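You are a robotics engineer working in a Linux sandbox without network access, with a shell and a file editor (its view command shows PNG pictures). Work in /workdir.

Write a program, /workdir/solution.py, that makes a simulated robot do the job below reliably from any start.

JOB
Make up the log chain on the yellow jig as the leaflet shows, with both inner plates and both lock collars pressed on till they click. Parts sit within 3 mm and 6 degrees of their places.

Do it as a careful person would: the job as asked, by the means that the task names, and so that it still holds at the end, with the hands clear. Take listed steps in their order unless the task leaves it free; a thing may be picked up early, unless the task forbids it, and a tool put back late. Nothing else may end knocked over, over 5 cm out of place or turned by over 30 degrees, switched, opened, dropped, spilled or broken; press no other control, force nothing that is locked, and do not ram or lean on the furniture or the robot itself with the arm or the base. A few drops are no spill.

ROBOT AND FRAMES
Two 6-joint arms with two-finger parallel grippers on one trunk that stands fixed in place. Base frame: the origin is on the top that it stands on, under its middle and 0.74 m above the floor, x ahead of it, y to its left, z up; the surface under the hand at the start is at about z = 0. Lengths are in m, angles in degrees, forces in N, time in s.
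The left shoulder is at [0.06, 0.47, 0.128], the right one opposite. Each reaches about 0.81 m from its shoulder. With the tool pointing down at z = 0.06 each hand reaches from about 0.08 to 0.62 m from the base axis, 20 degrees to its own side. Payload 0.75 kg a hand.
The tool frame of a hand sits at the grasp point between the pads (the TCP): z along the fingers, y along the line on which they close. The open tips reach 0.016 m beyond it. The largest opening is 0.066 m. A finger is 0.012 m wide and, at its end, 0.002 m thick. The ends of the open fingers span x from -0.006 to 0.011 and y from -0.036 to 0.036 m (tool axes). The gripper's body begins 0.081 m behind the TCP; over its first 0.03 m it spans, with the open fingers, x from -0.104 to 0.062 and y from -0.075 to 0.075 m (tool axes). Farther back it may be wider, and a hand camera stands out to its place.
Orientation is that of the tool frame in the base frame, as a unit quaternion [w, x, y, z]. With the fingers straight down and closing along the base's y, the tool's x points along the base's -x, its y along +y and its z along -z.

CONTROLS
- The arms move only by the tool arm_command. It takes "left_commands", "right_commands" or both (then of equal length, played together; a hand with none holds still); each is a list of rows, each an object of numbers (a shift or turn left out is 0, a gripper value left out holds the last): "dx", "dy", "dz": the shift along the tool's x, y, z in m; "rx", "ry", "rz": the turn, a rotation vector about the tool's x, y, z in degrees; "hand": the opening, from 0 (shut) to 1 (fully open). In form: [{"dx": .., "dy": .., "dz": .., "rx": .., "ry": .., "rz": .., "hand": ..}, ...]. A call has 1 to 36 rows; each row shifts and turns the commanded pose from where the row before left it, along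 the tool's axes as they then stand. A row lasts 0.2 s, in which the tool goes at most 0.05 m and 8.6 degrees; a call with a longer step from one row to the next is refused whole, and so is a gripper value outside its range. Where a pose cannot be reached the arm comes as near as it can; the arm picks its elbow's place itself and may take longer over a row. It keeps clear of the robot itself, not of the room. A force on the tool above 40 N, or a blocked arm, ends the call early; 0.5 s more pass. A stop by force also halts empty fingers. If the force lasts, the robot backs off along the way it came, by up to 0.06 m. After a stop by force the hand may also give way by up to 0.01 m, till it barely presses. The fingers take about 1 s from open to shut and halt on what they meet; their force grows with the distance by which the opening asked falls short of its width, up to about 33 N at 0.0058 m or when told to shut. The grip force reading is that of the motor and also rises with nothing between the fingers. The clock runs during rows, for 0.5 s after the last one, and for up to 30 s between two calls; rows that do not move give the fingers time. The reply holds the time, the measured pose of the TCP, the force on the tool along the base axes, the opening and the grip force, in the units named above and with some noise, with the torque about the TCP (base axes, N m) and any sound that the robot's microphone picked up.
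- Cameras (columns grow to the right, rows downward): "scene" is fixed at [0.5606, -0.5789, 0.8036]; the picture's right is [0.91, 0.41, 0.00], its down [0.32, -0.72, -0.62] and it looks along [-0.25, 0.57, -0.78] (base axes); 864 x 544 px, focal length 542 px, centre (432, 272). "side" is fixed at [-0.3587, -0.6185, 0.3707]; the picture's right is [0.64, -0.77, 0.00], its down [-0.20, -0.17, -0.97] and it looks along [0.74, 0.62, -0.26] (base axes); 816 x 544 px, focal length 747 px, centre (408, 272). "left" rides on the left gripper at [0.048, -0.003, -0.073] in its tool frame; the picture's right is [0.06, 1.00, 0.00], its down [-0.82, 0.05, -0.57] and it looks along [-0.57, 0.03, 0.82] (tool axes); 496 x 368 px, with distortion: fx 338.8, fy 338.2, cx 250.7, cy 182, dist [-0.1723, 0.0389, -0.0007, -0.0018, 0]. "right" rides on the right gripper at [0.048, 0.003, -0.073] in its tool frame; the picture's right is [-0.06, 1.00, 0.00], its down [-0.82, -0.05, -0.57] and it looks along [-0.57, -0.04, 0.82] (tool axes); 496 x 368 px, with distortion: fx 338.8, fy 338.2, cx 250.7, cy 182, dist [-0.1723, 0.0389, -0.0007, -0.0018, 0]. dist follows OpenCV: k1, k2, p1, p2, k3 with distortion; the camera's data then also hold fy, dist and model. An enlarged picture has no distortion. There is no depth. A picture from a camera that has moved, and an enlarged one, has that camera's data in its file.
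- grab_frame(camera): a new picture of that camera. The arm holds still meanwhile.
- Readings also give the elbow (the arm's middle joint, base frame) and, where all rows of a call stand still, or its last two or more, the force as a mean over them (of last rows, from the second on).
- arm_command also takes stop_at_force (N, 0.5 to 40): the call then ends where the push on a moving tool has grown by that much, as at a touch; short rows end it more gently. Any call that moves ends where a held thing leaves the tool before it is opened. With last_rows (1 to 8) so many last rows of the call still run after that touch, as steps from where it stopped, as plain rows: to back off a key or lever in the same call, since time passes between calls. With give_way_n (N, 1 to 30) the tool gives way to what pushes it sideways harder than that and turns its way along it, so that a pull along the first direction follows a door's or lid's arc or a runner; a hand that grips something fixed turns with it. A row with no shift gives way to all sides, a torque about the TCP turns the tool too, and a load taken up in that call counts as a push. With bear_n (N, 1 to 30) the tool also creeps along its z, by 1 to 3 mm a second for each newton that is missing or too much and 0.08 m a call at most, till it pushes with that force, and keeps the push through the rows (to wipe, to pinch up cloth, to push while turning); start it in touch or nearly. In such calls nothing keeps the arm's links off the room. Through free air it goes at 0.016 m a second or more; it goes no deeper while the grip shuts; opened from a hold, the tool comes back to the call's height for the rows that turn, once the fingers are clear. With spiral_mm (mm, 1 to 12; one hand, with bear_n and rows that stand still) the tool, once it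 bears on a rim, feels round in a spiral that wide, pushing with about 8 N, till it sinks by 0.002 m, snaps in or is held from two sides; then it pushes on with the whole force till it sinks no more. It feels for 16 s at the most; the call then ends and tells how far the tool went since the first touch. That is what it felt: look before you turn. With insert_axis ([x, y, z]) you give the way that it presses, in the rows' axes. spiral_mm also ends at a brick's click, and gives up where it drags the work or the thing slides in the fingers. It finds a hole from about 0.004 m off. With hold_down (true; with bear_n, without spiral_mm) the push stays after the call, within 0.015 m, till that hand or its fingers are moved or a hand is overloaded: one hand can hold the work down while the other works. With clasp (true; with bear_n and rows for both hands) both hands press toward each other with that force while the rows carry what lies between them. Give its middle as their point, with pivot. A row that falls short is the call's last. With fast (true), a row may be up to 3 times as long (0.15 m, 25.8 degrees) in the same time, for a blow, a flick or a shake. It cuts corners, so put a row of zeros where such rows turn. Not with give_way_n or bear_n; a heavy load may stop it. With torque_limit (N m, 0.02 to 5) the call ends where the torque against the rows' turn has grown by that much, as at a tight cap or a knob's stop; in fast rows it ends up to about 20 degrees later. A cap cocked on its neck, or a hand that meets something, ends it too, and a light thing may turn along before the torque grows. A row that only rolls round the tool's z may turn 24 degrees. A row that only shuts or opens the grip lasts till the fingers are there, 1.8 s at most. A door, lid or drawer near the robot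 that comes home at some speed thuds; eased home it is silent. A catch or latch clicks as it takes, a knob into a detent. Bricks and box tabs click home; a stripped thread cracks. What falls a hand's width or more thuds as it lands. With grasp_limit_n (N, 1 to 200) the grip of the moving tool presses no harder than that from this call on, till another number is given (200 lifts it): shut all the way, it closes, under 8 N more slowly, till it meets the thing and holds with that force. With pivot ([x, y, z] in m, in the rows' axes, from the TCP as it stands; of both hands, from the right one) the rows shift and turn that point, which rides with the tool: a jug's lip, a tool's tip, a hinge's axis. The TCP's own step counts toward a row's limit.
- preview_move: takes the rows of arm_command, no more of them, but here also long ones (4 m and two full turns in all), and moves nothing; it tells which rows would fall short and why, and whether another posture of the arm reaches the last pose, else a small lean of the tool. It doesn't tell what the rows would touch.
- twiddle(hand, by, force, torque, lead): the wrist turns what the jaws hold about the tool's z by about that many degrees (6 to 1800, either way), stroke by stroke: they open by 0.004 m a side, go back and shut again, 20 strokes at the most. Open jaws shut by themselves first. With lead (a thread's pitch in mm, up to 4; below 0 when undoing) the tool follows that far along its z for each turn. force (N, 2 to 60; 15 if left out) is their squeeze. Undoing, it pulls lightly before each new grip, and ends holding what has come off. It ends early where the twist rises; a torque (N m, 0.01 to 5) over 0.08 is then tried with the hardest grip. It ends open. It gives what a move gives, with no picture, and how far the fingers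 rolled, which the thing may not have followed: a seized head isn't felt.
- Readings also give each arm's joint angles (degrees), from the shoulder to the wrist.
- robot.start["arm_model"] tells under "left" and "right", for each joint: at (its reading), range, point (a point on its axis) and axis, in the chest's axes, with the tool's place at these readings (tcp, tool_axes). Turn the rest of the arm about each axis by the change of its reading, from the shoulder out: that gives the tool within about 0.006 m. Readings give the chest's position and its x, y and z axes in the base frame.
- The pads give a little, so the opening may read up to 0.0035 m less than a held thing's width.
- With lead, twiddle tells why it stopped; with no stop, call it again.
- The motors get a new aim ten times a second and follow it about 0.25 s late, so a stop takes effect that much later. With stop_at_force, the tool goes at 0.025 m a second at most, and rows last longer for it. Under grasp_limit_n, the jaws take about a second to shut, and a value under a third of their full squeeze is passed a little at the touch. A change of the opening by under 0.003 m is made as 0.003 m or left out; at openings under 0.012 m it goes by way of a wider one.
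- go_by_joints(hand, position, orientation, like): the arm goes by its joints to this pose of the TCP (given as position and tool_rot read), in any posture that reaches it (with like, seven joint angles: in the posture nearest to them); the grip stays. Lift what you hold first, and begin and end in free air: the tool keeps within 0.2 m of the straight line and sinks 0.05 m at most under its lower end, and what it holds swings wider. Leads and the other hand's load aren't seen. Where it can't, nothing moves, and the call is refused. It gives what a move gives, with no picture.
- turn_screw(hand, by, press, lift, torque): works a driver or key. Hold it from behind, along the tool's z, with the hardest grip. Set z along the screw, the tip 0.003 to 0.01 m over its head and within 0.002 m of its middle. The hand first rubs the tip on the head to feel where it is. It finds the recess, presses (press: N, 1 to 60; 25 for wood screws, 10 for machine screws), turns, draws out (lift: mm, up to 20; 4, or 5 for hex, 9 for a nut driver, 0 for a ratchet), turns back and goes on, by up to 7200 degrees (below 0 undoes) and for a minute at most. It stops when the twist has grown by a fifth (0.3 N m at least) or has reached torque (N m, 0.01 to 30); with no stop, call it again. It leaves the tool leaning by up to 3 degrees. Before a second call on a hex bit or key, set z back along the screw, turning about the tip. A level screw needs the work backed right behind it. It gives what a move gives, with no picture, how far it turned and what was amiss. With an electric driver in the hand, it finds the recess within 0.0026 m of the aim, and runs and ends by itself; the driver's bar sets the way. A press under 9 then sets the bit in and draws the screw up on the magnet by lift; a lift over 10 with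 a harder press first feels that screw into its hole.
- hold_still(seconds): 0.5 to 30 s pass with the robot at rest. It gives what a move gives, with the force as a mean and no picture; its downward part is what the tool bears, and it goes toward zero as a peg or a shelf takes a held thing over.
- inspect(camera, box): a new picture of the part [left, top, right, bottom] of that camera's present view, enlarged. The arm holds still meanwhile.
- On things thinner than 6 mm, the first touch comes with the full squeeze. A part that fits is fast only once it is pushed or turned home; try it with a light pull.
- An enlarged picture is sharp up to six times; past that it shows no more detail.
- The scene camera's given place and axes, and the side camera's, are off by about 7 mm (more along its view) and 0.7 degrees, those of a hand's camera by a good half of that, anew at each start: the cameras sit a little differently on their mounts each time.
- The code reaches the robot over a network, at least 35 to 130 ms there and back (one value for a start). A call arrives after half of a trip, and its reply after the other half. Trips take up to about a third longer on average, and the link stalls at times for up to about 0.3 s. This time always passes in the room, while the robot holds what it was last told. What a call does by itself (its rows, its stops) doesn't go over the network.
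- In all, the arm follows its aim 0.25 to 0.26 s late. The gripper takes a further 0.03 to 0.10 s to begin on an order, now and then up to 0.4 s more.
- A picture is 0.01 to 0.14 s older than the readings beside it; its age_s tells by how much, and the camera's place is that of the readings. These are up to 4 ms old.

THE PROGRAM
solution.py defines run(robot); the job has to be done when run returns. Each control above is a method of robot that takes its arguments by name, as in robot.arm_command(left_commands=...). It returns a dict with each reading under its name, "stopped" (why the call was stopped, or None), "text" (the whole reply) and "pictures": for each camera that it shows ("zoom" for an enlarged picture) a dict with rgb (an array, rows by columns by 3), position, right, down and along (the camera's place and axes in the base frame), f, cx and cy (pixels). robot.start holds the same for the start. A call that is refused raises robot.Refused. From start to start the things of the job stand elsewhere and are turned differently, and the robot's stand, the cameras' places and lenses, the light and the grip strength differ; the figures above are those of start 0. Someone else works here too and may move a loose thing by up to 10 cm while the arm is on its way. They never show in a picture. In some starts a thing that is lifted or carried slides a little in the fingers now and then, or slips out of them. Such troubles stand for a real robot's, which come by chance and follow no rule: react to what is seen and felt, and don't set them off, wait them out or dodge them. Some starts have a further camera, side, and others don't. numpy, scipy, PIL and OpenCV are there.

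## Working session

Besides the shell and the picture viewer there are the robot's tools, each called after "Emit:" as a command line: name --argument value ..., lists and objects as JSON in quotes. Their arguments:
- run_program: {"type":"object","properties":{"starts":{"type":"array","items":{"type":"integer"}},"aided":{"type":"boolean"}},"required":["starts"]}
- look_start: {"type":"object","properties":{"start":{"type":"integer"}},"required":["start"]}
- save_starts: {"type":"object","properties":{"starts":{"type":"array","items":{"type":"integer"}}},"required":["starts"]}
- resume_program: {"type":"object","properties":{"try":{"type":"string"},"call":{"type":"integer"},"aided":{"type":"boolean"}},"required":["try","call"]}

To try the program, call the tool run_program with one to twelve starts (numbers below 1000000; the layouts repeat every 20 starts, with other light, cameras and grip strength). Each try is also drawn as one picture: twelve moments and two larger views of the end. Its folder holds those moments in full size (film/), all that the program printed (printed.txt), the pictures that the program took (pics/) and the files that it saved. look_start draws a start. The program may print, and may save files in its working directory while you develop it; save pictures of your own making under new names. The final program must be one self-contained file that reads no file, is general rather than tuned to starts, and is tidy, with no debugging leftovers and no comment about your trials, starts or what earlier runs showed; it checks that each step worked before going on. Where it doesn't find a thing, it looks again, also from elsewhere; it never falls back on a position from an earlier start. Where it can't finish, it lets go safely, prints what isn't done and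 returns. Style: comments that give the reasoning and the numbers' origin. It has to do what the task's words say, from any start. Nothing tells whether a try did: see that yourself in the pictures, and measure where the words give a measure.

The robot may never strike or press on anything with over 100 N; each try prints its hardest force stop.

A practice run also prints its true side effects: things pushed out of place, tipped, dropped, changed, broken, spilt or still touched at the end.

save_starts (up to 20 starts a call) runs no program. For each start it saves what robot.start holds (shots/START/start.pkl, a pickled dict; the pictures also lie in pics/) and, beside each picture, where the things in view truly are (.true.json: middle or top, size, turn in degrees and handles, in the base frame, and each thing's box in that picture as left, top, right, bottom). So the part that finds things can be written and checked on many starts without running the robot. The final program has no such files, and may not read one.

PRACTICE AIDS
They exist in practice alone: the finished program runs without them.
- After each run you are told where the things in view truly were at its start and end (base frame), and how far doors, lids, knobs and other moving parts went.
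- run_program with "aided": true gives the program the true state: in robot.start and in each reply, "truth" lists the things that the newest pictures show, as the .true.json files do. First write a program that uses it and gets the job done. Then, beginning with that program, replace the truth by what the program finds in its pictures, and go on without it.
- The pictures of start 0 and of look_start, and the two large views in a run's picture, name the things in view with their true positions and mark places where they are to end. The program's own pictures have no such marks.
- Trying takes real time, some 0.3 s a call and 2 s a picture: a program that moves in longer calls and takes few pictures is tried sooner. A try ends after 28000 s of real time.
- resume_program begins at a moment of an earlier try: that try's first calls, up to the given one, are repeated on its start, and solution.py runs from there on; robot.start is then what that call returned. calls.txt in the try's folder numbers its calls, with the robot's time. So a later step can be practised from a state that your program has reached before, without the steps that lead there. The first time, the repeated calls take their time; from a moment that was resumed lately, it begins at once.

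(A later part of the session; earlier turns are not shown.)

```bash
cd /workdir; cat src/g_bench.py src/h_plan.py
```

```text
class Bench:
    """The arms, and what their cameras and the fixed one have shown of the table."""

    PARKED = np.array([0, -5, 100, 0, 85, 0]) * DEG      # drawn in over the arm's own side
    # The calibration's views of the jig: the wrist's roll and the tool's lean. Together
    # they swing each joint far enough to tell its offset from the others'.
    TOUR = ((-60, (0, 0)), (-100, (-16, 0)), (-140, (0, 15)), (-60, (16, 0)), (-20, (0, -15)),
            (40, (-16, 0)), (90, (16, 0)), (140, (0, -15)), (120, (0, 15)))

    def __init__(self, robot):
        self.robot = robot
        self.arms = [Arm(robot, side) for side in ("left", "right")]
        self.jig, self.fixtures = None, []
        self.loose, self.chain = [], []          # parts that lie about, and parts in their places
        self.area = np.array([[10, -480], [600, 480]], float)    # of the table, as far as the arms reach
        self.scene = View(robot.start["pictures"]["scene"], camera_pose(robot.start["pictures"]["scene"]))
        # Until the table has been surveyed, anything may stand on it up to 120 mm, and more far out.
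        self.unknown = [Body(Shape().solid(np.vstack([raised(rectangle(-100, 900, -900, 900), z) for z in (0, 120)])), pose()),
                        Body(Shape().solid(np.vstack([raised(rectangle(x, 900, -900, 900), z)
                                                      for x, z in ((430, 0), (620, 270))])), pose())]

    def standing(self):
        """What stays where it is."""
        return [self.jig, *self.fixtures, *self.chain]

    def parts(self, kind):
        return [part for part in self.loose if part.kind is kind]

    def missing(self, kind):
        placed = self.chain + [arm.held for arm in self.arms if arm.held]
        return kind.count - sum(part.kind is kind for part in self.loose + placed)

    def room(self, but=()):
        """Everything on the table, with the robot's own pole and feet."""
        feet = np.array([carry(arm.foot, arm.linkage.shoulder) for arm in self.arms])
        pole = feet.mean(axis=0) * (1, 1, 0) - X * self.arms[0].linkage.shoulder[0]
        own = [column(*pole[:2], 55, 700), *(column(x, y, *size) for x, y, _ in feet for size in ((75, 150), (105, 12)))]
        return Room([body for body in own + self.unknown + self.standing() + self.loose if body and body not in but])

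    # ---- getting about

    def park(self, arm):
        if not arm.parked:
            arm.travel(self.PARKED, self.room(), OPENING)
            arm.parked = True

    def go(self, arm, q, gap=None):
        """Only one arm is out at a time."""
        for other in self.arms:
            if other is not arm:
                self.park(other)
        # Loose parts may have been moved, so the way leads over the tallest of them.
        arm.travel(q, self.room(), gap, max((part.shape.corners[:, 2].max() for part in self.loose), default=12) + 8)

    def visit(self, arm, point, distance, sight, cost):
        """Go to the cheapest free place from which the arm's camera sees a point; say whether there is one."""
        room = self.room()
        stations = ((q, arm.bodies(q, OPENING)) for q, _ in sorted(arm.stations(point, distance, sight), key=lambda station: cost(*station)))
        for q in itertools.islice((q for q, bodies in stations if lowest(bodies) > 30 and room.clearance(bodies) > 15), 3):
            with contextlib.suppress(Blocked):
                self.go(arm, q, OPENING)
                return True
        return False

    def outlooks(self, arm):
        """Points that wide views are centred on to cover all that the arm reaches."""
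        fan = [(450, angle) for angle in (-68, -45, -22, 2)] + [(270, angle) for angle in (0, -35, -70)]
        return [arm.linkage.shoulder * (1, 1, 0) + turn(Z * arm.outward * angle * DEG) @ X * radius for radius, angle in fan]

    def wide_view(self, arm, point, roll=0, distance=330):
        if self.visit(arm, point, distance, 32, lambda q, lean: abs(q[5] / DEG - roll) + 2 * math.hypot(*lean)):
            return arm.look()

    def scene_view(self, points=None):
        """The fixed camera's picture, enlarged to take in these points; None if they are out of its view."""
        pixels = self.scene.project(points) if points is not None else np.array([(0, 0), self.scene.size])
        box = np.clip([pixels.min(axis=0), pixels.max(axis=0)], 0, self.scene.size).astype(int)
        if (box[1] - box[0]).min() > 50:
            picture = self.robot.inspect(camera="scene", box=box.ravel().tolist())["pictures"]["zoom"]
            return View(picture, self.scene.pose, self.scene.table)

    def tiles(self):
        """The table in eight areas, each of which the fixed camera enlarges about twice."""
        xs, ys = np.linspace(*self.area[:, 0], 3), np.linspace(*self.area[:, 1], 5)
        return [np.array([[x0, y0], [x1, y1]]) for x0, x1 in zip(xs, xs[1:]) for y0, y1 in zip(ys, ys[1:])]

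    def scan(self, tile, fallen=None):
        view = self.scene_view(np.vstack([raised(rectangle(*(tile + [[-30], [30]]).T.ravel()), z) for z in (0, 50)]))
        if view:
            self.examine(view, tile, fallen=fallen)

    # ---- the first look round

    def survey(self):
        for arm in self.arms:
            arm.regain_aim()
            arm.glide([arm.q, np.r_[arm.q[0], self.PARKED[1:5], arm.q[5] / 2], self.PARKED], OPENING)
            arm.parked = True
        self.locate_jig()
        views = []
        for arm in self.arms:
            self.calibrate(arm)
            views += filter(None, (self.wide_view(arm, point) for point in self.outlooks(arm)))
            self.park(arm)
        for kind in FIXTURES:
            for fixture in find_fixtures(kind, views, self.area + [[0, -300], [0, 300]], self.jig, self.standing()):
                self.fixtures.append(fixture)
                for view in views:
                    view.claim(fixture, self.standing())
        # Another job's washers and collars lie from 480 mm to the right of the jig on.
        self.area[0, 1] = max(self.area[0, 1], self.jig.pose[1, 3] - 440)
        for tile in self.tiles():
            self.scan(tile)
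        for view in views:
            self.examine(view, view.footprint(self.area))
        self.unknown = []

    def locate_jig(self):
        """The jig anchors all poses, as the fixed camera sees it or, failing that, a hand's."""
        whole = self.scene_view()
        self.scene.table = whole.table_colour(self.area)
        rough = find_yellow_bar(whole, np.arange(-180, 0, 3) * DEG)
        view = rough is not None and self.scene_view(carry(rough, JIG.corners[:8] * (1.3, 3, 1)))
        if view and (found := find_jig(view)):
            self.jig = Body(JIG, levelled(found[0], 0, view.eye))
            fit([view], [self.jig], {view: sureness([7, 7, 12], 0.7), self.jig: level_sureness(50, 10)}, reaches=(10, 5, 3))
            self.scene.pose = view.pose
            return
        for arm in self.arms:
            for point in self.outlooks(arm):
                if (view := self.wide_view(arm, point)) and (found := find_jig(view)):
                    self.jig = Body(JIG, levelled(found[0], 0))
                    return
        raise Setback("the jig is not to be seen")

    def calibrate(self, arm):
        """Learn the arm's errors from views of its fingers and of the jig."""
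        point = self.jig.pose[:3, 3] + (0, 20 * arm.outward, JIG_TOP)
        for roll, wanted in self.TOUR * 2:
            jigs = sum(jig is not None for _, jig, *_ in arm.sightings)
            if jigs == len(self.TOUR):
                break
            if not self.visit(arm, point, 260, 19, lambda q, lean: abs(q[5] / DEG - roll * arm.outward) + 2 * math.dist(lean, wanted)):
                continue
            view = arm.look(self.jig.placed(JIG.corners[:8] * (1.1, 1.5, 1)) if jigs > 1 else None)
            if arm.table is None:
                arm.table = view.table_colour(self.area)
            # At first the camera may sit 5 mm from where it is said to.
            starts = itertools.product((-5, 0, 5), (-4, 0, 4), (0,)) if jigs == len(arm.sightings) else [(0, 0, 0)]
            if found := find_fingers(view, starts):
                arm.learn(view, *found)
            view.pose, view.blinds[0].pose = arm.tool() @ arm.mount, arm.tool()
            if found := find_jig(view, self.jig.pose):
                arm.learn(view, *found, self.jig)
        if jigs < 4:
            raise Setback(f"the {arm.side} hand's camera doesn't make out the jig")

    # ---- keeping track of the loose parts

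    def examine(self, view, area, target=None, fallen=None):
        """Bring the list of loose parts up to date with a view. A close one, of a target, overrules all before it."""
        scene, close = self.standing(), target is not None
        visible = {part: view.support(part, scene + self.loose)[1] for part in self.loose}
        known = [part for part in self.loose if visible[part] > 0.3]
        found = find_parts(view, area, known, scene, close, fallen)
        if close and not any(new.kind is target.kind and apart(new.middle, target.middle) < 20 for new in found):
            found = find_parts(view, area, known, scene, close, target.kind)
        for new in found:
            twins = [part for part in visible if part.kind is new.kind and apart(part.middle, new.middle) < 20]
            part = min(twins, key=lambda part: apart(part.middle, new.middle), default=new)
            if part is new:
                self.loose.append(new)
            elif close or new.score > part.score:
                part.pose, part.score = new.pose, new.score + close
            part.evidence += new.score - 0.4 + close
            visible.pop(part, None)
        # Absence tells only in a hand's camera; in the fixed one an arm may be in the way.
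        for part in visible if view.blinds else ():
            if visible[part] > 0.7:
                part.evidence = min(part.evidence - 0.2, -1 if close else math.inf)
        self.loose = sorted((part for part in self.loose if part.evidence > 0), key=lambda part: -part.evidence)
        for kind in PARTS:
            while self.missing(kind) < 0:
                self.loose.remove(self.parts(kind)[-1])

    def close_view(self, arm, point, reach, q):
        """A picture of the square round a point, taken from near the joint angles q."""
        def cost(other, lean):
            # From straight above a picture shows no flanks, and so tells little of height and tilt.
            steep = apart((arm.tool(other) @ arm.mount)[:3, 3], point) < 40
            return np.abs(other - q).sum() / DEG + math.hypot(*lean) + 80 * steep

        if not self.visit(arm, point, 190, 28, cost):
            raise Setback("there is no place to look from")
        return arm.look(box_round(point, reach))

    def look_closely(self, part, arm=None, q=None):
        """See a part and its neighbours, if possible from near where the joint angles q would grip it."""
        arm = arm or min(self.arms, key=lambda arm: strain(arm, part.middle))
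        view = self.close_view(arm, part.middle, part.kind.radius + 40, arm.q if q is None else q)
        for fixture in self.fixtures:
            if fixture.distance([part.middle], 80) < 80:
                fit([view], self.standing(), {fixture: level_sureness(1.5, 0.3)}, [fixture], (10, 5))
        part.score = min(part.score, 0.99)
        self.examine(view, box_round(part.middle, part.kind.radius + 40)[[0, 3], :2], part)
        if part in self.loose and part.score < 1:
            self.loose.remove(part)
        if part not in self.loose:
            raise Setback("it isn't where it was")

    def search(self, kind, near):
        """Look for a missing part: where it was last, then with the fixed camera, then everywhere."""
        def look(arm, point, roll, distance=330):
            if view := self.wide_view(arm, point, roll, distance):
                self.examine(view, view.footprint(self.area), fallen=kind)

        def scan(tile):
            for arm in self.arms:
                self.park(arm)
            self.scan(tile, kind)

        arms = sorted(self.arms, key=lambda arm: apart(arm.linkage.shoulder, near))
        near = near * (1, 1, 0)
        looks = [(look, arms[0], near, roll, 260) for roll in (0, 90, -90)]
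        looks += [(scan, tile) for tile in sorted(self.tiles(), key=lambda tile: apart(tile.mean(axis=0), near))]
        looks += [(look, arm, point, roll) for roll in (60, -60) for arm in arms
                  for point in sorted(self.outlooks(arm), key=lambda point: apart(point, near))]
        missing, refuted = self.missing(kind), []
        for action, *where in looks:
            known = self.parts(kind)
            action(*where)
            # Among so many stances some fit by chance, so each find has to bear a close look.
            while suspects := [part for part in self.parts(kind) if part not in known]:
                known.append(part := suspects[0])
                if all(apart(part.middle, place) > 15 for place in refuted):
                    with contextlib.suppress(Setback):
                        self.look_closely(part)
                        continue
                refuted.append(part.middle)
                self.loose = [other for other in self.loose if other is not part]
            if self.missing(kind) < missing:
                return
        raise Lost(f"no {kind.name} is to be seen")

class Slot:
    """A part's place in the chain. `seat` gives its pose from the parts below as they now lie.
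    It comes straight down from the height `entry` and has to pass over a rim at each of
    `rims`, being at most `play` off; `lead` is the hole that meets its rim first, if one does.
    At the height `floor` the fingertips land. Once there, a picture should show it no more than
    `aside` off and `aslant` tilted: about twice what pictures make of parts that are home."""

    def __init__(self, kind, seat, entry, rims, play, floor=0.0, lead=None, pressed=False, aside=2.5, aslant=6 * DEG):
        self.kind, self.seat, self.entry, self.rims = kind, seat, entry, rims
        self.play, self.floor, self.lead, self.pressed = play, floor, lead, pressed
        self.aside, self.aslant = aside, aslant
        self.unpressed, self.failed_presses = None, []     # the part while it waits for its click


def leaflet_steps(bench):
    """The slots of each step in turn, made once the step before is done."""
    def on(body, x, z):
        return lambda: levelled(body.pose @ pose(X * x), z)

    def between_pin_and_peg(side):
        def seat():
            pin, peg = pin_link.placed(X * side * HALF_PITCH), bench.jig.placed(X * side * 3 * HALF_PITCH)
            return levelled(pose((pin + peg) / 2, Z * heading(side * (peg - pin))), PAD_TOP)
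        return seat

    pins, bushes = JIG_TOP + PIN_TOP, PAD_TOP + BUSH_TOP
    yield [Slot(PIN_LINK, on(bench.jig, 0, JIG_TOP), PAD_TOP, [PAD_TOP], 1.3, RIB_TOP, aslant=1.2 * DEG)]
    pin_link = bench.chain[0]
    yield [Slot(BUSH_LINK, between_pin_and_peg(side), pins, [pins, PEG_TOP], 2.0, PAD_TOP, -side * HALF_PITCH * X)
           for side in (-1, 1)]
    bush_links = bench.chain[1:3]
    yield [Slot(ROLLER, on(link, x, PAD_TOP + PLATE), pins, [bushes], 2.4) for link in bush_links for x in ENDS]
    yield [Slot(INNER_PLATE, on(link, 0, bushes - PLATE), pins, [bushes], 1.1, pressed=True, aside=1.5) for link in bush_links]
    yield [Slot(SHIM, on(pin_link, x, bushes), pins, [pins], 2.5, bushes) for x in ENDS]
    # The spur lies along its plate's y, and the chain's y points away from the robot.
    yield [Slot(SPUR_PLATE, on(pin_link, 0, bushes + SHIM_TOP), pins, [pins], 1.9)]
    yield [Slot(COLLAR, on(pin_link, x, bushes + SHIM_TOP + PLATE), pins, [pins], 2.5, pressed=True) for x in ENDS]


# Plans are ranked by a cost; 1 is about as bad as the tool leaning 20 degrees.
Grip = namedtuple("Grip", "cost arm part hold tool gap")
Placing = namedtuple("Placing", "cost slot spin")
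Spot = namedtuple("Spot", "cost tool")
RELAY = 3.5                              # the cost of laying a part down to take it anew
STEEPEST = 33 * DEG                      # beyond this lean the gripper's body nears the table
RELEASE = 7                              # mm by which the fingers open to let go
CATCH = 1.0                              # mm above its seat at which a push fit holds a part till it clicks
PRESSING_GAP = 14                        # the fingertips stand on a collar's face, on either side of its pin


def posture_cost(arm, tool, rise):
    """What speaks against the arm holding this pose and coming down to it from so much higher."""
    if -tool[2, 2] < math.cos(STEEPEST):
        return math.inf
    low = arm.joints(tool)
    high = None if low is None else arm.joints(lifted(tool, rise))
    if high is None or abs(high[5] - low[5]) > 1:
        return math.inf
    stretch = max(0, 46 * DEG - min(low[2], high[2])) / (14 * DEG)
    return (lean_of(tool) / (20 * DEG)) ** 2 + stretch ** 2 + 0.03 * low[5] ** 2 + 0.1 * abs(low[3])


def crowding_cost(room, tool, gap, floor, heights=(0,)):
    """The fingers come within about 1 mm of where they are sent; 6 mm of room is plenty."""
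    clearance = min(room.clearance(hand_at(lifted(tool, height), gap), 6, floor) for height in heights)
    return (6 - clearance) ** 2 / 8 if clearance > 0.8 else math.inf


def tried_before(tool, failures):
    """How many of these poses lie within 8 mm and 20 degrees of one."""
    return sum(np.abs(six(inverse(failed) @ tool) / np.repeat((8, 20 * DEG), 3)).max() < 1 for failed in failures)


def grip_pose(part, hold, yaw, tilt, offset, depth):
    """The tool's pose for a hold: turned and tilted against the part, shifted along its
    side, and with the fingertips so deep under its top, as far as the table lets them."""
    rotation = turn(Z * yaw * DEG) @ DOWN @ turn(Y * tilt * DEG)
    # Tilted fingertips reach the deepest with one corner, so that is brought nearer the middle.
    aim = PINCH + X * (offset + np.clip(tilt / 12, -1, 1) * -2.5)
    tool = pose(hold.top, rotation) @ pose(-aim)
    tool = part.pose @ lifted(tool, hold.top[2] - depth - fingertip_height(tool, hold.width))
    return lifted(tool, max(0, -fingertip_height(tool, hold.width)))


def grip_choices(kind):
    """Ways to take a part, as arguments for grip_pose with the room left at each side, and their cost."""
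    for hold in kind.holds:
        thin = hold.height < 6
        # Thin parts are held best with the tips below their underside; thick ones must be able to stand free.
        depths = {hold.height + 3: 0, hold.height: 0.3} if thin else {min(12, hold.height - 3): 0}
        for yaw, tilt, offset, depth, margin in itertools.product(
                range(0, 360, 15 if hold.is_round else 180), (0, -10, 10, -20, 20, -30, 30, -45, 45, -60, 60),
                (0, -4, 4) if hold.is_round else (0,), depths, (5, 2.5)):
            cost = hold.cost + min(3, (tilt / (18 if thin else 30)) ** 2) + 0.3 * abs(offset) + depths[depth] + (margin < 5)
            # A part whose weight hangs beside the line between the fingertips swings round it.
            cost += abs(hold.top @ turn(Z * yaw * DEG)[:, 0]) / 11
            yield cost, hold, (yaw, tilt, offset, depth), margin


def best_placing(arm, in_hand, hold, slots, room):
    """The best slot, and turn in it, for a part that lies so in this hand; None if there is none."""
    options = []
    for slot in slots:
        seat = slot.seat()
        for spin in slot.kind.turns():
            tool = seat @ spin @ inverse(in_hand)
            cost = posture_cost(arm, tool, slot.entry + 5 + RUN_UP - seat[2, 3])
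            if slot.lead is not None:
                # A touch far from the fingertips tips the part in them, most easily round the line between them.
                lever = carry(inverse(tool) @ seat, slot.lead) - carry(in_hand, hold.top)
                cost += math.hypot(lever[0] / 14, lever[1] / 30)
            options.append((cost, slot, spin, tool))
    best = Placing(math.inf, None, None)
    for cost, slot, spin, tool in sorted(options, key=lambda option: option[0]):
        if cost >= best.cost:
            break
        tips = fingertip_height(tool, hold.width)
        drop = max(0, slot.floor - tips)
        cost += (drop / 4) ** 2 + crowding_cost(room, lifted(tool, drop), hold.width + RELEASE, tips + drop)
        if cost < best.cost:
            best = Placing(cost, slot, spin)
    return best if best.slot else None


def best_grip(bench, arms, parts, slots, relay=RELAY, limit=20, but=()):
    """The cheapest way for one of the arms to take one of the parts, counting what it
    then costs to bring it into one of the slots; None if there is none under the limit."""
    rooms = {part: bench.room([part, *but]) for part in parts}
    pairs = [(arm, part) for arm in arms for part in parts if apart(part.middle, arm.linkage.shoulder) < 720]
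    best, onward = Grip(limit, *[None] * 5), {}
    for choice_cost, hold, how, margin in sorted(grip_choices(parts[0].kind), key=lambda choice: choice[0]):
        if choice_cost >= best.cost:
            break
        for arm, part in pairs:
            tool, gap = grip_pose(part, hold, *how), hold.width + 2 * margin
            cost = choice_cost + posture_cost(arm, tool, 20 + RUN_UP)
            cost += 2 * tried_before(tool, part.failed_grips)
            if cost >= best.cost:
                continue
            in_hand = inverse(tool) @ part.pose
            key = (arm, part, hold, *in_hand[:3, 0 if part.kind.period else 2:].round(1).ravel())
            if key not in onward:
                placing = best_placing(arm, in_hand, hold, slots, rooms[part])
                onward[key] = min(placing.cost if placing else math.inf, relay + part.relays)
            cost += onward[key]
            if cost < best.cost:
                cost += crowding_cost(rooms[part], tool, gap, fingertip_height(tool, hold.width), (0, 10))
            if cost < best.cost:
                best = Grip(cost, arm, part, hold, tool, gap)
    return best if best.arm else None


def best_press(bench, slot):
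    """The arm, and its tool's pose, that best set both fingertips on the part in a slot."""
    part, room = slot.unpressed, bench.room(bench.chain)
    top = Hold(Z * part.shape.corners[:, 2].max(), PRESSING_GAP, 0)
    seated, options = Body(part.shape, slot.seat()), []
    for arm, yaw, tilt in itertools.product(bench.arms, range(0, 360, 15), (0, -10, 10, -20, 20)):
        tool = grip_pose(seated, top, yaw, tilt, 0, -CATCH)
        cost = posture_cost(arm, tool, 30 + RUN_UP) + 2 * tried_before(tool, slot.failed_presses)
        if cost < math.inf:
            options.append((cost + crowding_cost(room, tool, PRESSING_GAP, 0), arm, tool))
    cost, arm, tool = min(options, key=lambda option: option[0], default=(math.inf, None, None))
    if cost == math.inf:
        raise Setback("no hand can get at it to press")
    return arm, tool


def strain(arm, point):
    """A rough cost of working at a point: an upright tool reaches 560 mm, and the waist has its limit."""
    way = point - arm.linkage.shoulder
    return (max(0, math.hypot(*way[:2]) - 520) / 40) ** 2 + max(0, -arm.outward * heading(way) - 70 * DEG) / (3 * DEG)


def laying_poses(arm, place):
    """Tool poses that lay the held part over a place, as level as the tool's lean allows, and their cost."""
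    part = arm.held
    for yaw in range(0, 360, 20):
        level = pose(rotation=Z * yaw * DEG) @ inverse(arm.in_hand)
        lean = math.acos(np.clip(-level[2, 2], -1, 1))
        for rest in {max(0, lean - most * DEG) for most in (15, 31)}:
            tool = pose(rotation=unit(np.cross(Z, level[:3, 2])) * rest) @ level
            bodies = [Body(part.shape, tool @ arm.in_hand), hand_at(tool, arm.gap)[0]]
            tool = pose(place - bodies[0].placed(part.kind.centre) * (1, 1, 0) - Z * lowest(bodies)) @ tool
            yield posture_cost(arm, tool, 40) + (rest / (20 * DEG)) ** 2, tool


def best_spot(bench, arm, slots, shun=()):
    """Where to lay the held part down so that it can be brought into one of the
    slots from there or, without slots, just out of the way of the parts to shun."""
    room, part, here = bench.room(), arm.held, arm.tool()[:3, 3]
    takers = {taker: min(strain(taker, slot.seat()[:3, 3]) for slot in slots) for taker in bench.arms} if slots else {arm: 0}
    places = [np.array([x, y, 0.0]) for x in np.arange(120, 520, 12) for y in np.arange(-300, 400, 20)]
    guesses = [strain(arm, place) + min(strain(taker, place) + takers[taker] for taker in takers) + apart(place, here) / 400
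               for place in places]
    best, tried = Spot(math.inf, None), 0
    for i in np.argsort(guesses):
        place = places[i]
        if tried >= 8 and best.tool is not None or tried > 60:
            break
        if np.linalg.norm(room.cloud[:, :2] - place[:2], axis=1).min() < 27 or any(apart(place, other.middle) < 120 for other in shun):
            continue
        for cost, tool in sorted(laying_poses(arm, place), key=lambda option: option[0]):
            laid = Thing(part.kind, levelled(tool @ arm.in_hand, 0))
            if cost < best.cost and room.clearance([laid], 11) >= 11:
                cost += crowding_cost(room, tool, arm.gap + RELEASE + 3, 0) + apart(place, here) / 400
                if cost < best.cost:
                    tried += 1
                    if slots:
                        grip = best_grip(bench, bench.arms, [laid], slots, relay=8, limit=min(12, best.cost - cost))
                        cost += grip.cost if grip else math.inf
                    best = min(best, Spot(cost, tool), key=lambda spot: spot.cost)
                    break
    if best.tool is None:
        raise Setback("there is no free spot on the table")
    return best.tool
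```

```bash
cd /workdir; cat src/i_job.py; cat dev/harness.py
```

```text
PATIENCE = 12                            # setbacks in a row before the job is given up
OVER_PINS = JIG_TOP + PIN_TOP + 8


class Job:
    """Takes the parts one by one and fits them, looking before and after each move."""

    def __init__(self, bench):
        self.bench = bench
        self.last_seen = {}                  # by kind, where a part was that has gone missing

    def fill(self, slots):
        patience, shaken = PATIENCE, False
        while slots:
            count = len(slots)
            try:
                if shaken:
                    shaken = False
                    self.recover()
                self.advance(slots)
            except Setback as trouble:
                print(f"{slots[0].kind.name}: {trouble}")
                patience, shaken = patience - (5 if isinstance(trouble, Lost) else 1), True
                if patience <= 0:
                    raise
            if len(slots) < count:
                patience = PATIENCE

    def advance(self, slots):
        """Press a part home, bring one into its slot, or lay one where it can be taken better."""
        for slot in slots:
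            if slot.unpressed:
                self.press(slot)
                return slots.remove(slot)
        arm = next((arm for arm in self.bench.arms if arm.held), None) or self.fetch(slots)
        if arm.held.kind is not slots[0].kind:
            return self.lay_down(arm, best_spot(self.bench, arm, [], self.bench.parts(slots[0].kind)))
        placing = best_placing(arm, arm.in_hand, arm.hold, slots, self.bench.room())
        if placing and placing.cost < RELAY + 1 + arm.held.relays:
            self.put(arm, placing.slot, placing.spin)
            if not placing.slot.unpressed:
                slots.remove(placing.slot)
        else:
            self.lay_down(arm, best_spot(self.bench, arm, slots))

    def recover(self):
        """Note what has been dropped, and bring the hand up over the chain's pins."""
        for arm in self.bench.arms:
            if arm.has_dropped():
                self.last_seen[arm.held.kind], arm.held = arm.tool()[:3, 3], None
                arm.set_gap(arm.hold.width + RELEASE)
            if not arm.parked and lowest(arm.bodies()) < OVER_PINS:
                arm.rise(OVER_PINS - lowest(arm.bodies()))

    # ---- taking

    def fetch(self, slots):
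        """Take up a part for one of the slots or, if they are hemmed in, one that is in the way."""
        bench, kind = self.bench, slots[0].kind
        while bench.missing(kind):
            bench.search(kind, self.last_seen.get(kind, bench.jig.pose[:3, 3]))
        parts = [part for part in bench.parts(kind) if self.on_the_jig(part)] or bench.parts(kind)
        grip = best_grip(bench, bench.arms, parts, slots)
        if not grip:
            grip, slots = self.grip_on_blocker(parts, slots), []
        arm, part = grip.arm, grip.part
        self.last_seen[part.kind] = part.middle
        bench.look_closely(part, arm, arm.joints(grip.tool))
        for _ in range(3):
            grip = best_grip(bench, [arm], [part], slots)
            if not grip:
                raise Setback("no grip is free after all")
            height = self.clear_height(grip.tool, grip.gap, bench.room())
            bench.go(arm, arm.reachable(lifted(grip.tool, height + RUN_UP / 2)), grip.gap)
            arm.settle(lifted(grip.tool, height), [PINCH], 1.1, tries=3)
            if (tool := self.last_look(grip)) is not None:
                self.pick(grip._replace(tool=tool), height)
                return arm
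        raise Setback("it looks different each time")

    def on_the_jig(self, part):
        return part.middle[2] > JIG_TOP and self.bench.jig.distance([part.middle * (1, 1, 0)], 5) < 5

    def grip_on_blocker(self, parts, slots):
        """The best grip on a part without which one of these could be taken."""
        bench, grips = self.bench, []
        for other, part in itertools.product(bench.loose, parts):
            if other is not part and apart(other.middle, part.middle) < 150 and best_grip(bench, bench.arms, [part], slots, but=[other]):
                grips.append(best_grip(bench, bench.arms, [other], []))
        if any(grips):
            return min(filter(None, grips), key=lambda grip: grip.cost)
        # Perhaps it, or something beside it, doesn't lie as it seemed to from afar.
        bench.look_closely(parts[0])
        raise Setback("no grip is free")

    def clear_height(self, tool, gap, room):
        """From how high over a pose the hand has room for its run-up."""
        clearances = [room.clearance(hand_at(lifted(tool, height), gap), 11) for height in range(6, 90, 6)]
        return 12 + 6 * max((i for i, clearance in enumerate(clearances) if clearance < clearances[-1] - 1), default=0)

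    def last_look(self, grip):
        """See the part between the open fingers, as it may have been moved meanwhile. Returns the grip's
        corrected pose, or None if this nearer view shows it lying otherwise and a new grip is needed."""
        bench, part = self.bench, grip.part
        view = grip.arm.look(np.vstack([part.placed(part.shape.corners), box_round(part.middle, 24)]))
        planned, scene = part.pose, bench.standing() + bench.loose
        fit([view], scene, {part: sureness([2, 2, 0.5], [0.5, 0.5, 2])}, [part], (16, 8, 4))
        shifted, support = part.pose, view.support(part, scene)[0]
        if support < 0.6:
            part.come_to_rest(view, scene)
            if view.support(part, scene)[0] > max(support + 0.15, 0.5):
                return None
        part.pose = shifted
        if support < 0.3:
            bench.loose.remove(part)
            raise Setback("it isn't between the fingers")
        return pose(part.placed(grip.hold.top) - carry(planned, grip.hold.top)) @ grip.tool

    def pick(self, grip, height):
        bench, (_, arm, part, hold, tool, gap) = self.bench, grip
        if arm.miss(lifted(tool, height), [PINCH]) > 1.5:
            arm.settle(lifted(tool, height), [PINCH], 1.1, tries=3)
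        part.failed_grips.append(tool)
        # On a thin part the tips are sent 1 mm deeper, to be sure that they touch what it lies on.
        short = arm.lower(lifted(tool, height), lifted(tool, -(hold.height < 6)))
        if short > 3 and fingertip_height(inverse(part.pose) @ arm.tool(), hold.width) > hold.top[2] - 2.5:
            raise Setback(f"the fingers landed on something, {short:.0f} mm too high")
        arm.set_gap(0)
        if not -4.5 < arm.gap - hold.width < 1.5:
            width = arm.gap
            arm.set_gap(gap)
            raise Setback(f"the fingers closed to {width:.0f} mm")
        in_hand = inverse(arm.tool()) @ part.pose
        arm.held, arm.hold, arm.in_hand = part, hold, pose(-Y * carry(in_hand, hold.top)[1]) @ in_hand
        bench.loose.remove(part)
        arm.rise(max(height + 6, OVER_PINS - lowest([part]) if self.on_the_jig(part) else 0))
        # Parts in the fingers rate 0.5 or more.
        if self.check_hand(arm, arm.look(carry(arm.tool() @ arm.in_hand, part.shape.corners)), fresh=True) < 0.3:
            arm.lower(arm.tool(), lifted(tool, 1))
            self.let_go(arm, height)
            raise Setback("it isn't to be made out in the fingers")
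        part.failed_grips.clear()

    def check_hand(self, arm, view, fresh=False):
        """Fit the held part, which may have slid or swung in the fingers. Over the chain other
        edges lie near its own, so after the first fit a new pose has to be clearly the better."""
        if arm.has_dropped():
            raise Setback("it slipped out of the fingers")
        tool, found = arm.tool(), arm.bodies()[-1]
        best = -1 if fresh else view.support(found, [])[0] + 0.04
        slides = [pose(shift) for shift in ((0, 0, 0), (2.5, 0, 0), (-2.5, 0, 0), (0, 0, 3), (5, 0, 0), (-5, 0, 0))]
        swings = [pose(PINCH, axis * angle * DEG) @ pose(-PINCH) for angle in (8, -8, 18, -18, 30, -30) for axis in (Y, X)]
        for change in slides + swings:
            held = Body(arm.held.shape, tool @ change @ arm.in_hand)
            fit([view], [held], {held: sureness(2, 3)}, reaches=(24, 12, 6, 4))
            support = view.support(held, [])[0]
            if support > best + 0.05:
                best, found = support, held
            if best > 0.55:
                break
        arm.in_hand = inverse(tool) @ found.pose
        view.blinds.append(found)
        return best

    # ---- putting

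    def check_chain(self, view):
        """Fit the camera to the jig and the parts on it. Returns the pose that takes
        the bench's coordinates to where the arm's readings have things here."""
        bench, read = self.bench, view.pose
        fit([view], [bench.jig, *bench.chain], {view: sureness(1.5, 0.25), **{part: level_sureness(0.5, 0.5) for part in bench.chain}},
            reaches=(16, 8, 4))
        return read @ inverse(view.pose)

    def sight(self, arm, slot, spin):
        """The tool's pose that seats the held part, from one picture of both."""
        seat = slot.seat()
        view = arm.look(np.vstack([carry(arm.tool() @ arm.in_hand, slot.kind.shape.corners),
                                   box_round(seat[:3, 3], slot.kind.radius + 22)]))
        self.check_hand(arm, view)
        return self.check_chain(view) @ slot.seat() @ spin @ inverse(arm.in_hand)

    def put(self, arm, slot, spin):
        part, arm.clicked = arm.held, False
        try:
            self.insert(arm, slot, spin)
            self.let_go(arm, slot.entry + 8)
        except Setback:
            # What slips out of the fingers over its place may well have fallen into it.
            if not arm.has_dropped() or apart(arm.bodies()[-1].pose[:3, 3], slot.seat()[:3, 3]) > 15:
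                raise
            self.recover()
        waits = slot.pressed and not arm.clicked
        self.verify(arm, part, slot, lifted(slot.seat(), CATCH * waits))
        slot.unpressed = part if waits else None

    def insert(self, arm, slot, spin):
        bench, part = self.bench, arm.held
        goal, seat = slot.seat() @ spin @ inverse(arm.in_hand), slot.seat()[2, 3]
        wait, shaft = slot.rims[0] + 3 - seat, slot.entry + 2 - slot.rims[0]
        holes = part.kind.holes
        bench.go(arm, arm.reachable(lifted(goal, wait + shaft + RUN_UP / 2)))
        arm.settle(lifted(goal, wait + shaft), carry(arm.in_hand, holes), 1, tries=1)
        goal = self.sight(arm, slot, spin)
        for attempt in range(6):
            aimed = goal
            arm.settle(lifted(aimed, wait), carry(arm.in_hand, holes), slot.play / 3, shaft=shaft)
            goal = self.sight(arm, slot, spin)
            if arm.miss(lifted(goal, wait), carry(arm.in_hand, holes)) < slot.play * (0.45 + 0.1 * attempt):
                break
        else:
            raise Setback("it can't be held over its place")
        aimed = lifted(aimed, goal[2, 3] - aimed[2, 3])
        drop = max(0, slot.floor - fingertip_height(aimed, arm.hold.width))
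        # It is tried 5 mm past each rim before it goes on, so a snag is met with a few newtons only.
        height = wait
        for rim in slot.rims:
            if rim - 5 - seat > drop + 2:
                start, height = height, rim - 5 - seat
                if self.work_down(arm, lifted(aimed, start), lifted(aimed, height), 1) and part.kind.period:
                    # A long part gives way by swinging in the fingers, so only a picture tells if it is on.
                    self.check_hand(arm, arm.look(arm.bodies()[-1].placed(part.shape.corners)))
                    if arm.bodies()[-1].placed(holes)[:, 2].max() > rim - 3:
                        raise Setback("one end has caught on a rim")
        # On a rim it would stand 4 mm high, at a push fit's catch 1 mm.
        self.work_down(arm, lifted(aimed, height), lifted(aimed, drop), 2.5)

    def work_down(self, arm, start, goal, slack):
        """Lower the part, and wiggle it if it stops more than `slack` short. Returns whether it did."""
        snagged = arm.lower(start, goal) > slack
        for radius in (3, 4.5):
            if arm.short_of(goal) > slack:
                arm.wiggle(goal, radius)
        if arm.short_of(goal) > slack:
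            raise Setback(f"it stops {arm.short_of(goal):.0f} mm short")
        return snagged

    def press(self, slot):
        """Push a part home with the fingertips on its top: held by its sides, it would slide
        in the fingers at about the force that the click takes (20 N)."""
        bench, part = self.bench, slot.unpressed
        if len(slot.failed_presses) >= 3:
            bench.chain.remove(part)
            bench.loose.append(part)
            slot.unpressed, slot.failed_presses = None, []
            raise Setback("it has to be put on anew")
        arm, planned = best_press(bench, slot)
        slot.failed_presses.append(planned)
        height, in_slot = max(6, OVER_PINS - fingertip_height(planned, PRESSING_GAP)), inverse(slot.seat()) @ planned
        bench.go(arm, arm.reachable(lifted(planned, height + RUN_UP / 2)), PRESSING_GAP)
        arm.settle(lifted(planned, height), [PINCH], 1, tries=1)
        goal = self.check_chain(arm.look(box_round(part.middle, part.kind.radius + 22))) @ slot.seat() @ in_slot
        arm.settle(lifted(goal, 6), [PINCH], 0.8, shaft=height - 6)
        arm.clicked = False
        arm.lower(lifted(goal, 6), goal)
        arm.press(goal)
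        if not arm.clicked:
            # One hole may be resting on its bush's rim.
            arm.wiggle(goal, 3, 6)
            arm.press(goal)
        arm.rise(height + 6)
        if not arm.clicked:
            raise Setback("it doesn't click")
        part.pose = levelled(part.pose, slot.seat()[2, 3])

    def let_go(self, arm, height):
        arm.set_gap(arm.hold.width + RELEASE)
        arm.held = None
        arm.rise(max(15, height - fingertip_height(arm.tool(), arm.gap)))

    def verify(self, arm, part, slot, place):
        """See that the part lies in its place. If it doesn't, it is a loose part again."""
        bench, scene = self.bench, self.bench.standing()
        self.last_seen[part.kind] = place[:3, 3]
        part.pose = place
        bench.loose.append(part)
        view = bench.close_view(arm, part.middle, part.kind.radius + 35, arm.q)
        view.blinds.append(part)
        self.check_chain(view)
        view.blinds.pop()
        best, found = 0.3, place
        caught = [(height, sureness([1, 1, 2], [3, 3, 2])) for height in (0, 5, 10, 18, 26)]
        for height, prior in [(0, level_sureness(1, 2)), *caught]:
            part.pose = lifted(place, height)
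            fit([view], scene, {part: prior}, [part], (12, 6, 4))
            if (rating := part.rating(view, scene)) > best + 0.05:
                best, found = rating, part.pose
        part.pose = found
        if best < 0.6:
            part.come_to_rest(view, scene)
            if (rating := part.rating(view, scene)) > best + 0.12:
                best, found = rating, part.pose
        part.pose = found
        self.verdict = best, six(inverse(place) @ found)
        if best < 0.42:
            bench.loose.remove(part)
            raise Setback("it isn't in its place")
        # One picture tells the height to about 2 mm; what has caught on a rim lies 4 mm high or more.
        level = levelled(found, place[2, 3], view.eye)
        aside = np.linalg.norm(carry(level, part.kind.holes) - carry(place, part.kind.holes), axis=1).max()
        if found[2, 3] - place[2, 3] > 3 or aside > slot.aside or lean_of(found) > slot.aslant:
            raise Setback("it hasn't gone home")
        part.pose = level
        bench.loose.remove(part)
        bench.chain.append(part)

    def lay_down(self, arm, tool):
        bench, part = self.bench, arm.held
        height = max(20, self.clear_height(tool, arm.gap + RELEASE, bench.room()))
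        bench.go(arm, arm.reachable(lifted(tool, height + RUN_UP / 2)))
        arm.settle(lifted(tool, height), [PINCH], 1.5, tries=2)
        arm.lower(lifted(tool, height), lifted(tool, -0.5))
        part.pose = levelled(arm.tool() @ arm.in_hand, 0)
        part.relays += 1
        self.let_go(arm, height)
        bench.loose.append(part)

    def withdraw(self):
        """Lay down whatever is still held and draw both hands back."""
        for arm in self.bench.arms:
            for _ in range(3):
                try:
                    self.recover()
                    if arm.held:
                        self.lay_down(arm, best_spot(self.bench, arm, []))
                    self.bench.park(arm)
                    break
                except Setback as trouble:
                    print(f"{arm.side} hand: {trouble}")


def run(robot):
    bench = Bench(robot)
    job, undone = Job(bench), list(PARTS)
    try:
        bench.survey()
        for slots in leaflet_steps(bench):
            job.fill(slots)
            undone.pop(0)
    except (Setback, robot.Refused) as trouble:
        print(f"Giving up: {trouble}. Not done: {', '.join(kind.name for kind in undone)}.")
    job.withdraw()
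    if not undone:
        print("The chain is made up; both inner plates and both collars have clicked.")


import pickle,time,traceback
np.set_printoptions(precision=2,suppress=True,linewidth=200)
class Log:
    def __init__(s,robot):
        s.f=open('trace.txt','w'); s.r=robot; s.log=[]; s.start=robot.start; s.last=robot.start; s.add('start',{},robot.start); s.Refused=robot.Refused; s.notes=[]; s.truth=robot.start.get('truth')
    def add(s,name,k,r):
        q=dict(r); q['pictures']={c:dict(p,rgb=cv2.imencode('.png',p['rgb'])[1]) for c,p in r.get('pictures',{}).items() if name in('start','inspect','grab_frame')}
        s.log.append((name,k,q))
        if r.get('truth'): s.truth=r['truth']
    def note(s,*a): s.notes.append((len(s.log)-1,)+a)
    def say(s,*a): print(len(s.log)-1,'%.0fs'%s.last['clock'],*['%.2f'%x if isinstance(x,float) else x for x in a],file=s.f,flush=True)
    def __getattr__(s,name):
        def f(**k):
            r=getattr(s.r,name)(**k)
            s.add(name,k,r)
            if 'left_position' in r: s.last=r
            return r
        return f
    def save(s): pickle.dump(s.log,open('log.pkl','wb'));pickle.dump(s.notes,open('notes.pkl','wb'))
def after(cls,name,hook):
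    f=getattr(cls,name)
    def g(*a,**k):
        r=f(*a,**k);hook(r,*a,**k);return r
    setattr(cls,name,g)
after(Arm,'look',lambda v,a,*_:L.note('look',a.side,v.pose,a.tool(),a.gap))
after(Bench,'scene_view',lambda v,*_:v and L.note('scene',v.pose))
after(Bench,'calibrate',lambda r,b,a:(L.note('errors',a.side,a.errors,b.jig.pose,a.table,b.scene.table),L.say('calibrated',a.side,len(a.sightings),np.linalg.norm(a.misses(a.errors),axis=1).max())))
def before(cls,name,hook):
    f=getattr(cls,name)
    def g(*a,**k): hook(*a,**k);return f(*a,**k)
    setattr(cls,name,g)
def traced(name,hook):
    f=globals()[name]
    def g(*a,**k):
        t=time.process_time();r=f(*a,**k);hook(r,time.process_time()-t,*a,**k);return r
    globals()[name]=g
import inspect as _i,os,sys
def caller(): return _i.stack(0)[3].function
SHARED={id(o):n for n,o in enumerate([JIG,*PARTS,*FIXTURES,*[k.shape for k in PARTS+FIXTURES],*[h for k in PARTS for h in k.holds]])}
SHAREDL=[JIG,*PARTS,*FIXTURES,*[k.shape for k in PARTS+FIXTURES],*[h for k in PARTS for h in k.holds]]
class Pk(pickle.Pickler):
    def persistent_id(s,o):
        if isinstance(o,Log): return 'L'
        if id(o) in SHARED: return SHARED[id(o)]
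        if isinstance(o,type) and o.__name__ in globals() and globals()[o.__name__] is o: return 'c'+o.__name__
class Up(pickle.Unpickler):
    def persistent_load(s,i): return L if i=='L' else globals()[i[1:]] if isinstance(i,str) else SHAREDL[i]
def snapshot(bench):
    for a in bench.arms: a.reply={k:v for k,v in a.reply.items() if k!='pictures'}
    bench.scene.gx=bench.scene.gy=None;bench.scene.rgb=None;bench.scene.claimed=None
    Pk(open('state_%d.pkl'%(len(L.log)-1),'wb')).dump(bench)
before(Job,'advance',lambda j,s:(snapshot(j.bench),L.say('=== advance',s[0].kind.name,len(s))))
traced('best_grip',lambda r,t,b,arms,parts,*a,**k:caller()=='best_spot' or L.say('grip',*((r.cost,r.arm.side,r.part.middle.round(),'lean',round(lean_of(r.tool)/DEG),'partlean',round(lean_of(r.part.pose)/DEG),'gap',r.gap,'tips',fingertip_height(r.tool,r.hold.width),'q',(r.arm.joints(r.tool)/DEG).round()) if r else (None,)),'cpu',t))
traced('best_placing',lambda r,t,*a,**k:caller()=='best_grip' or L.say('placing',r and (round(r.cost,2),r.slot.seat()[:3,3].round())))
traced('best_spot',lambda r,t,*a,**k:L.say('spot',r[:3,3].round(),round(lean_of(r)/DEG),'cpu',t))
after(Arm,'settle',lambda r,a,*x,**k:L.say(' settle',r))
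after(Arm,'lower',lambda r,a,s,g,*x,**k:L.say(' lower short',r,'miss',a.miss(g,[PINCH]),'F',a.force))
after(Arm,'wiggle',lambda r,a,g,*x,**k:L.say(' wiggle',x[0],'at',a.tool()[:3,3]-g[:3,3],'F',a.force))
after(Arm,'set_gap',lambda r,a,g:L.say(' gap',g,'->',a.gap,a.squeeze))
after(Job,'check_hand',lambda r,j,a,v,**k:(L.say(' in hand',r,a.in_hand[:3,3],a.in_hand[:3,2]/DEG,'gap',a.gap),L.note('held',a.held.kind.name,a.in_hand)))
after(Job,'check_chain',lambda r,j,v:(L.say(' chain',v.support(j.bench.jig,j.bench.chain)[0],np.array([v.support(p,j.bench.chain)[0] for p in j.bench.chain[-3:]]),'drift',carry(r,j.bench.jig.pose[:3,3]+Z*50)-j.bench.jig.pose[:3,3]-Z*50,turn_of(r)/DEG),L.note('chain',v.pose,[(p.kind.name,p.pose) for p in j.bench.chain])))
def _sight(r,j,a,slot,spin):
    P=carry(a.in_hand,[(x,0,0) for x in (ENDS if slot.kind.period else (0,))]);L.say(' sight off',(carry(a.tool(),P)-carry(r,P)).ravel())
after(Job,'sight',_sight)
Job.verdict=property(None,lambda j,v:L.say(' verify',v[0],v[1][:3],v[1][3:]/DEG))
after(Bench,'search',lambda r,b,k,n:L.say('found',[(p.middle.round(),round(lean_of(p.pose)/DEG),round(p.score,2)) for p in b.parts(k)]))
def print(*a,**k):
    import builtins
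    builtins.print(*a,**k)
    if 'file' not in k and 'L' in globals(): L.say('!!!',*a)
after(Bench,'examine',lambda r,b,v,area,close=None,**k:(L.note('loose',[(p.kind.name,p.pose,p.score,p.evidence) for p in b.loose]),close and L.say(' close',[(p.kind.name[:6],round(p.score-1,2),*p.middle.round(1).tolist(),round(lean_of(p.pose)/DEG)) for p in b.loose if np.all((p.middle[:2]>area[0])&(p.middle[:2]<area[1]))])))
def _add(r,s,name,k,rep):
    t=rep.get('text','')
    if any(w in t for w in('click','thud','crack','sound','hear')) or rep.get('stopped'): s.say('  ##',rep.get('stopped'),[l for l in t.split('\n') if any(w in l for w in('click','thud','crack','sound','hear'))])
after(Log,'add',_add)
traced('best_press',lambda r,t,*a:L.say('press with',r[0].side,'lean',round(lean_of(r[1])/DEG)))
after(Arm,'press',lambda r,a,g:L.say(' pressed',a.clicked,'at',a.tool()[:3,3]-g[:3,3],'F',a.force))
after(Job,'last_look',lambda r,j,g:L.say(' last look',None if r is None else r[:3,3]-g.tool[:3,3]))
_run=run
RESUME=None
def resumed(L):
    B=Up(open(RESUME,'rb')).load();J=Job(B)
    for a in B.arms: a.clicked=False
    try:
        for slots in leaflet_steps(B): J.fill([s for s in slots if not any(p.kind is s.kind and apart(p.pose[:3,3],s.seat()[:3,3])<10 for p in B.chain)])
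    except Setback as e: print('gave up',e)
    J.withdraw()
def run(robot):
    global L
    L=Log(robot);t=time.time();c=time.process_time()
    try: (resumed if RESUME else _run)(L)
    except Exception as e: L.say(traceback.format_exc());print('CRASH',repr(e))
    L.save();print('real %.0f cpu %.0f'%(time.time()-t,time.process_time()-c))
```

```bash
cd /workdir; cut -c1-260 runs/019_start22/trace.txt | head -90
```

```text
24 36s calibrated left 18 1.97
57 84s calibrated right 18 1.54
80 103s === advance pin link 1
80 103s grip 0.45 left [321. 208.  30.] lean 0 partlean 0 gap 20.90 tips 46.00 q [-49.  21.  99.  -1.  59.   3.] cpu 0.07
82 163s  close [('pin li', 0.77, 319.5, 208.3, 28.5, 0)]
82 163s grip 0.45 left [320. 208.  29.] lean 0 partlean 0 gap 20.90 tips 45.00 q [-49.  21.  99.  -1.  59.   3.] cpu 0.05
85 171s  settle 0.51
86 171s  last look [-0.03 -0.19  0.71]
87 173s  lower short -0.12 miss 1.10 F [0.8 0.  1.8]
88 174s  gap 0 -> 10.10 32.9
90 176s  in hand 0.76 [ 3.31 33.11 60.41] [  0.15  -0.13 -57.3 ] gap 10.10
90 176s placing (np.float64(0.46), array([354., -27.,  12.]))
92 185s  settle 0.97
93 185s  in hand 0.79 [ 3.31 33.11 60.41] [  0.15  -0.13 -57.3 ] gap 10.10
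93 185s  chain 0.52 [] drift [ 0.81 -0.53  0.85] [ 0.13 -0.16  0.02]
93 185s  sight off [-1.18 -0.49 10.67 -0.96 -0.48 11.24]
98 200s  settle 0.62
99 200s  in hand 0.82 [ 3.19 32.83 60.58] [  0.18   0.23 -57.3 ] gap 10.10
99 200s  chain 0.48 [] drift [ 0.98 -0.54  1.28] [ 0.05 -0.13  0.08]
99 200s  sight off [0.42 0.3  9.78 0.19 0.3  9.59]
100 202s  lower short 0.30 miss 0.61 F [-0.5  1.9  1.6]
101 203s  gap 17.90 -> 18.20 0.1
104 206s  chain 0.73 [] drift [0.94 0.18 0.32] [ 0.02  0.13 -0.03]
104 206s  verify 0.82 [-0.16 -0.3   0.  ] [ 0.   -0.   -0.21]
104 206s === advance bush link 2
104 206s grip 1.16 left [191. 263.  19.] lean 1 partlean 1 gap 26.40 tips 24.33 q [-49.   1. 129.  -1.  50. -19.] cpu 0.16
105 206s   ## stopped in row 24 (left hand): the arm was blocked (upper arm on something outside); the commanded pose is now the measured one []
106 213s !!! bush link: stopped in row 24 (left hand): the arm was blocked (upper arm on something outside); the commanded pose is now the measured one
106 213s === advance bush link 2
106 213s grip 1.16 left [191. 263.  19.] lean 1 partlean 1 gap 26.40 tips 24.33 q [-49.   1. 129.  -1.  50. -19.] cpu 0.13
108 214s  close [('bush l', 0.67, 191.4, 262.7, 17.5, 0)]
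108 214s grip 1.16 left [191. 263.  18.] lean 0 partlean 0 gap 26.40 tips 23.00 q [-49.   1. 130.  -1.  49. -18.] cpu 0.09
112 224s  settle 1.98
113 224s  last look [-0.98  0.88  0.54]
114 227s  lower short -1.00 miss 1.47 F [ 0.1 -0.3  1.9]
115 228s  gap 0 -> 16.20 32.8
117 230s  in hand 0.53 [  2.98 -32.89  37.69] [  0.74   0.06 -57.29] gap 16.20
117 230s placing (np.float64(1.02), array([354.,  39.,  16.]))
119 239s  settle 4.01
120 239s  in hand 0.55 [  2.98 -32.89  37.69] [  0.74   0.06 -57.29] gap 16.20
120 239s  chain 0.64 [0.46] drift [ 0.59 -0.21 -0.5 ] [-0.07  0.18 -0.24]
120 239s  sight off [ 0.46 -3.54 54.11  0.29 -3.53 53.54]
125 254s  settle 1.87
126 254s  in hand 0.60 [  3.17 -32.82  36.86] [  1.65  -0.32 -57.27] gap 16.20
126 254s  chain 0.64 [0.5] drift [ 0.76 -0.45  0.44] [-0.26 -0.35 -0.05]
126 254s  sight off [ 0.56 -1.23 48.29  0.01 -1.23 48.1 ]
131 270s  settle 4.01
132 270s  in hand 0.63 [  3.17 -32.82  36.86] [  1.65  -0.32 -57.27] gap 16.20
132 270s  chain 0.63 [0.43] drift [ 0.7   0.   -0.46] [ 0.07  0.11 -0.21]
132 270s  sight off [ 1.75 -4.13 54.36  2.49 -4.14 54.93]
137 285s  settle 7.09
138 285s  in hand 0.62 [  3.17 -32.82  36.86] [  1.65  -0.32 -57.27] gap 16.20
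138 285s  chain 0.65 [0.51] drift [ 0.45 -0.07  0.61] [-0.26 -0.29 -0.05]
138 285s  sight off [ 5.68 -3.62 53.75  5.89 -3.62 54.15]
143 300s  settle 7.51
144 300s  in hand 0.59 [  3.17 -32.82  36.86] [  1.65  -0.32 -57.27] gap 16.20
144 300s  chain 0.65 [0.53] drift [ 0.73 -0.3   0.65] [-0.31 -0.33  0.02]
144 300s  sight off [ 5.79 -3.78 53.48  5.95 -3.78 54.2 ]
149 315s  settle 4.67
150 315s  in hand 0.57 [  3.17 -32.82  36.86] [  1.65  -0.32 -57.27] gap 16.20
150 315s  chain 0.62 [0.44] drift [ 0.52 -0.21 -0.36] [-0.04 -0.07 -0.2 ]
150 315s  sight off [ 3.07 -3.67 54.04  3.19 -3.67 54.76]
155 330s  settle 6.79
156 330s  in hand 0.56 [  2.74 -32.9   37.21] [  2.16  -0.15 -57.25] gap 16.20
156 330s  chain 0.65 [0.52] drift [ 0.52 -0.29 -0.13] [-0.06 -0.33 -0.09]
156 330s  sight off [ 1.61 -6.37 54.13  0.27 -6.36 54.21]
156 330s !!! bush link: it can't be held over its place
157 333s === advance bush link 2
157 333s placing (np.float64(0.98), array([354.,  38.,  16.]))
159 336s  settle 8.04
160 336s  in hand 0.58 [  2.58 -32.91  36.78] [  3.22  -0.2  -57.2 ] gap 16.20
160 336s  chain 0.68 [0.59] drift [ 0.6  -0.26 -0.29] [-0.15 -0.44 -0.04]
160 336s  sight off [ 4.35 -5.66 55.07  3.96 -5.66 54.22]
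165 352s  settle 8.78
166 352s  in hand 0.55 [  2.08 -33.11  37.15] [  3.63   0.64 -57.18] gap 16.20
166 352s  chain 0.63 [0.55] drift [ 0.72 -0.15 -0.73] [ 0.    0.1  -0.13]
166 352s  sight off [ 4.02 -7.56 53.79  3.68 -7.56 54.21]
171 367s  settle 9.20
172 367s  in hand 0.59 [  2.03 -33.05  36.34] [  5.15   0.15 -57.06] gap 16.20
172 367s  chain 0.68 [0.57] drift [ 0.51 -0.12 -0.31] [-0.14 -0.52 -0.02]
172 367s  sight off [ 4.41 -8.06 53.38  4.29 -8.05 54.79]
177 383s  settle 8.86
178 383s  in hand 0.60 [  1.59 -33.05  36.15] [  7.41   0.17 -56.81] gap 16.20
178 383s  chain 0.69 [0.52] drift [ 0.88 -0.27  0.02] [-0.05  0.19  0.01]
178 383s  sight off [ 4.26 -7.74 53.49  2.69 -7.73 54.61]
183 399s  settle 6.86
184 399s  in hand 0.60 [  1.28 -33.08  36.13] [  9.05   0.24 -56.58] gap 16.20
184 399s  chain 0.72 [0.52] drift [ 0.65 -0.49  0.42] [-0.1  -0.01  0.07]
184 399s  sight off [ 3.43 -5.8  53.34  2.14 -5.8  54.06]
189 415s  settle 9.21
```

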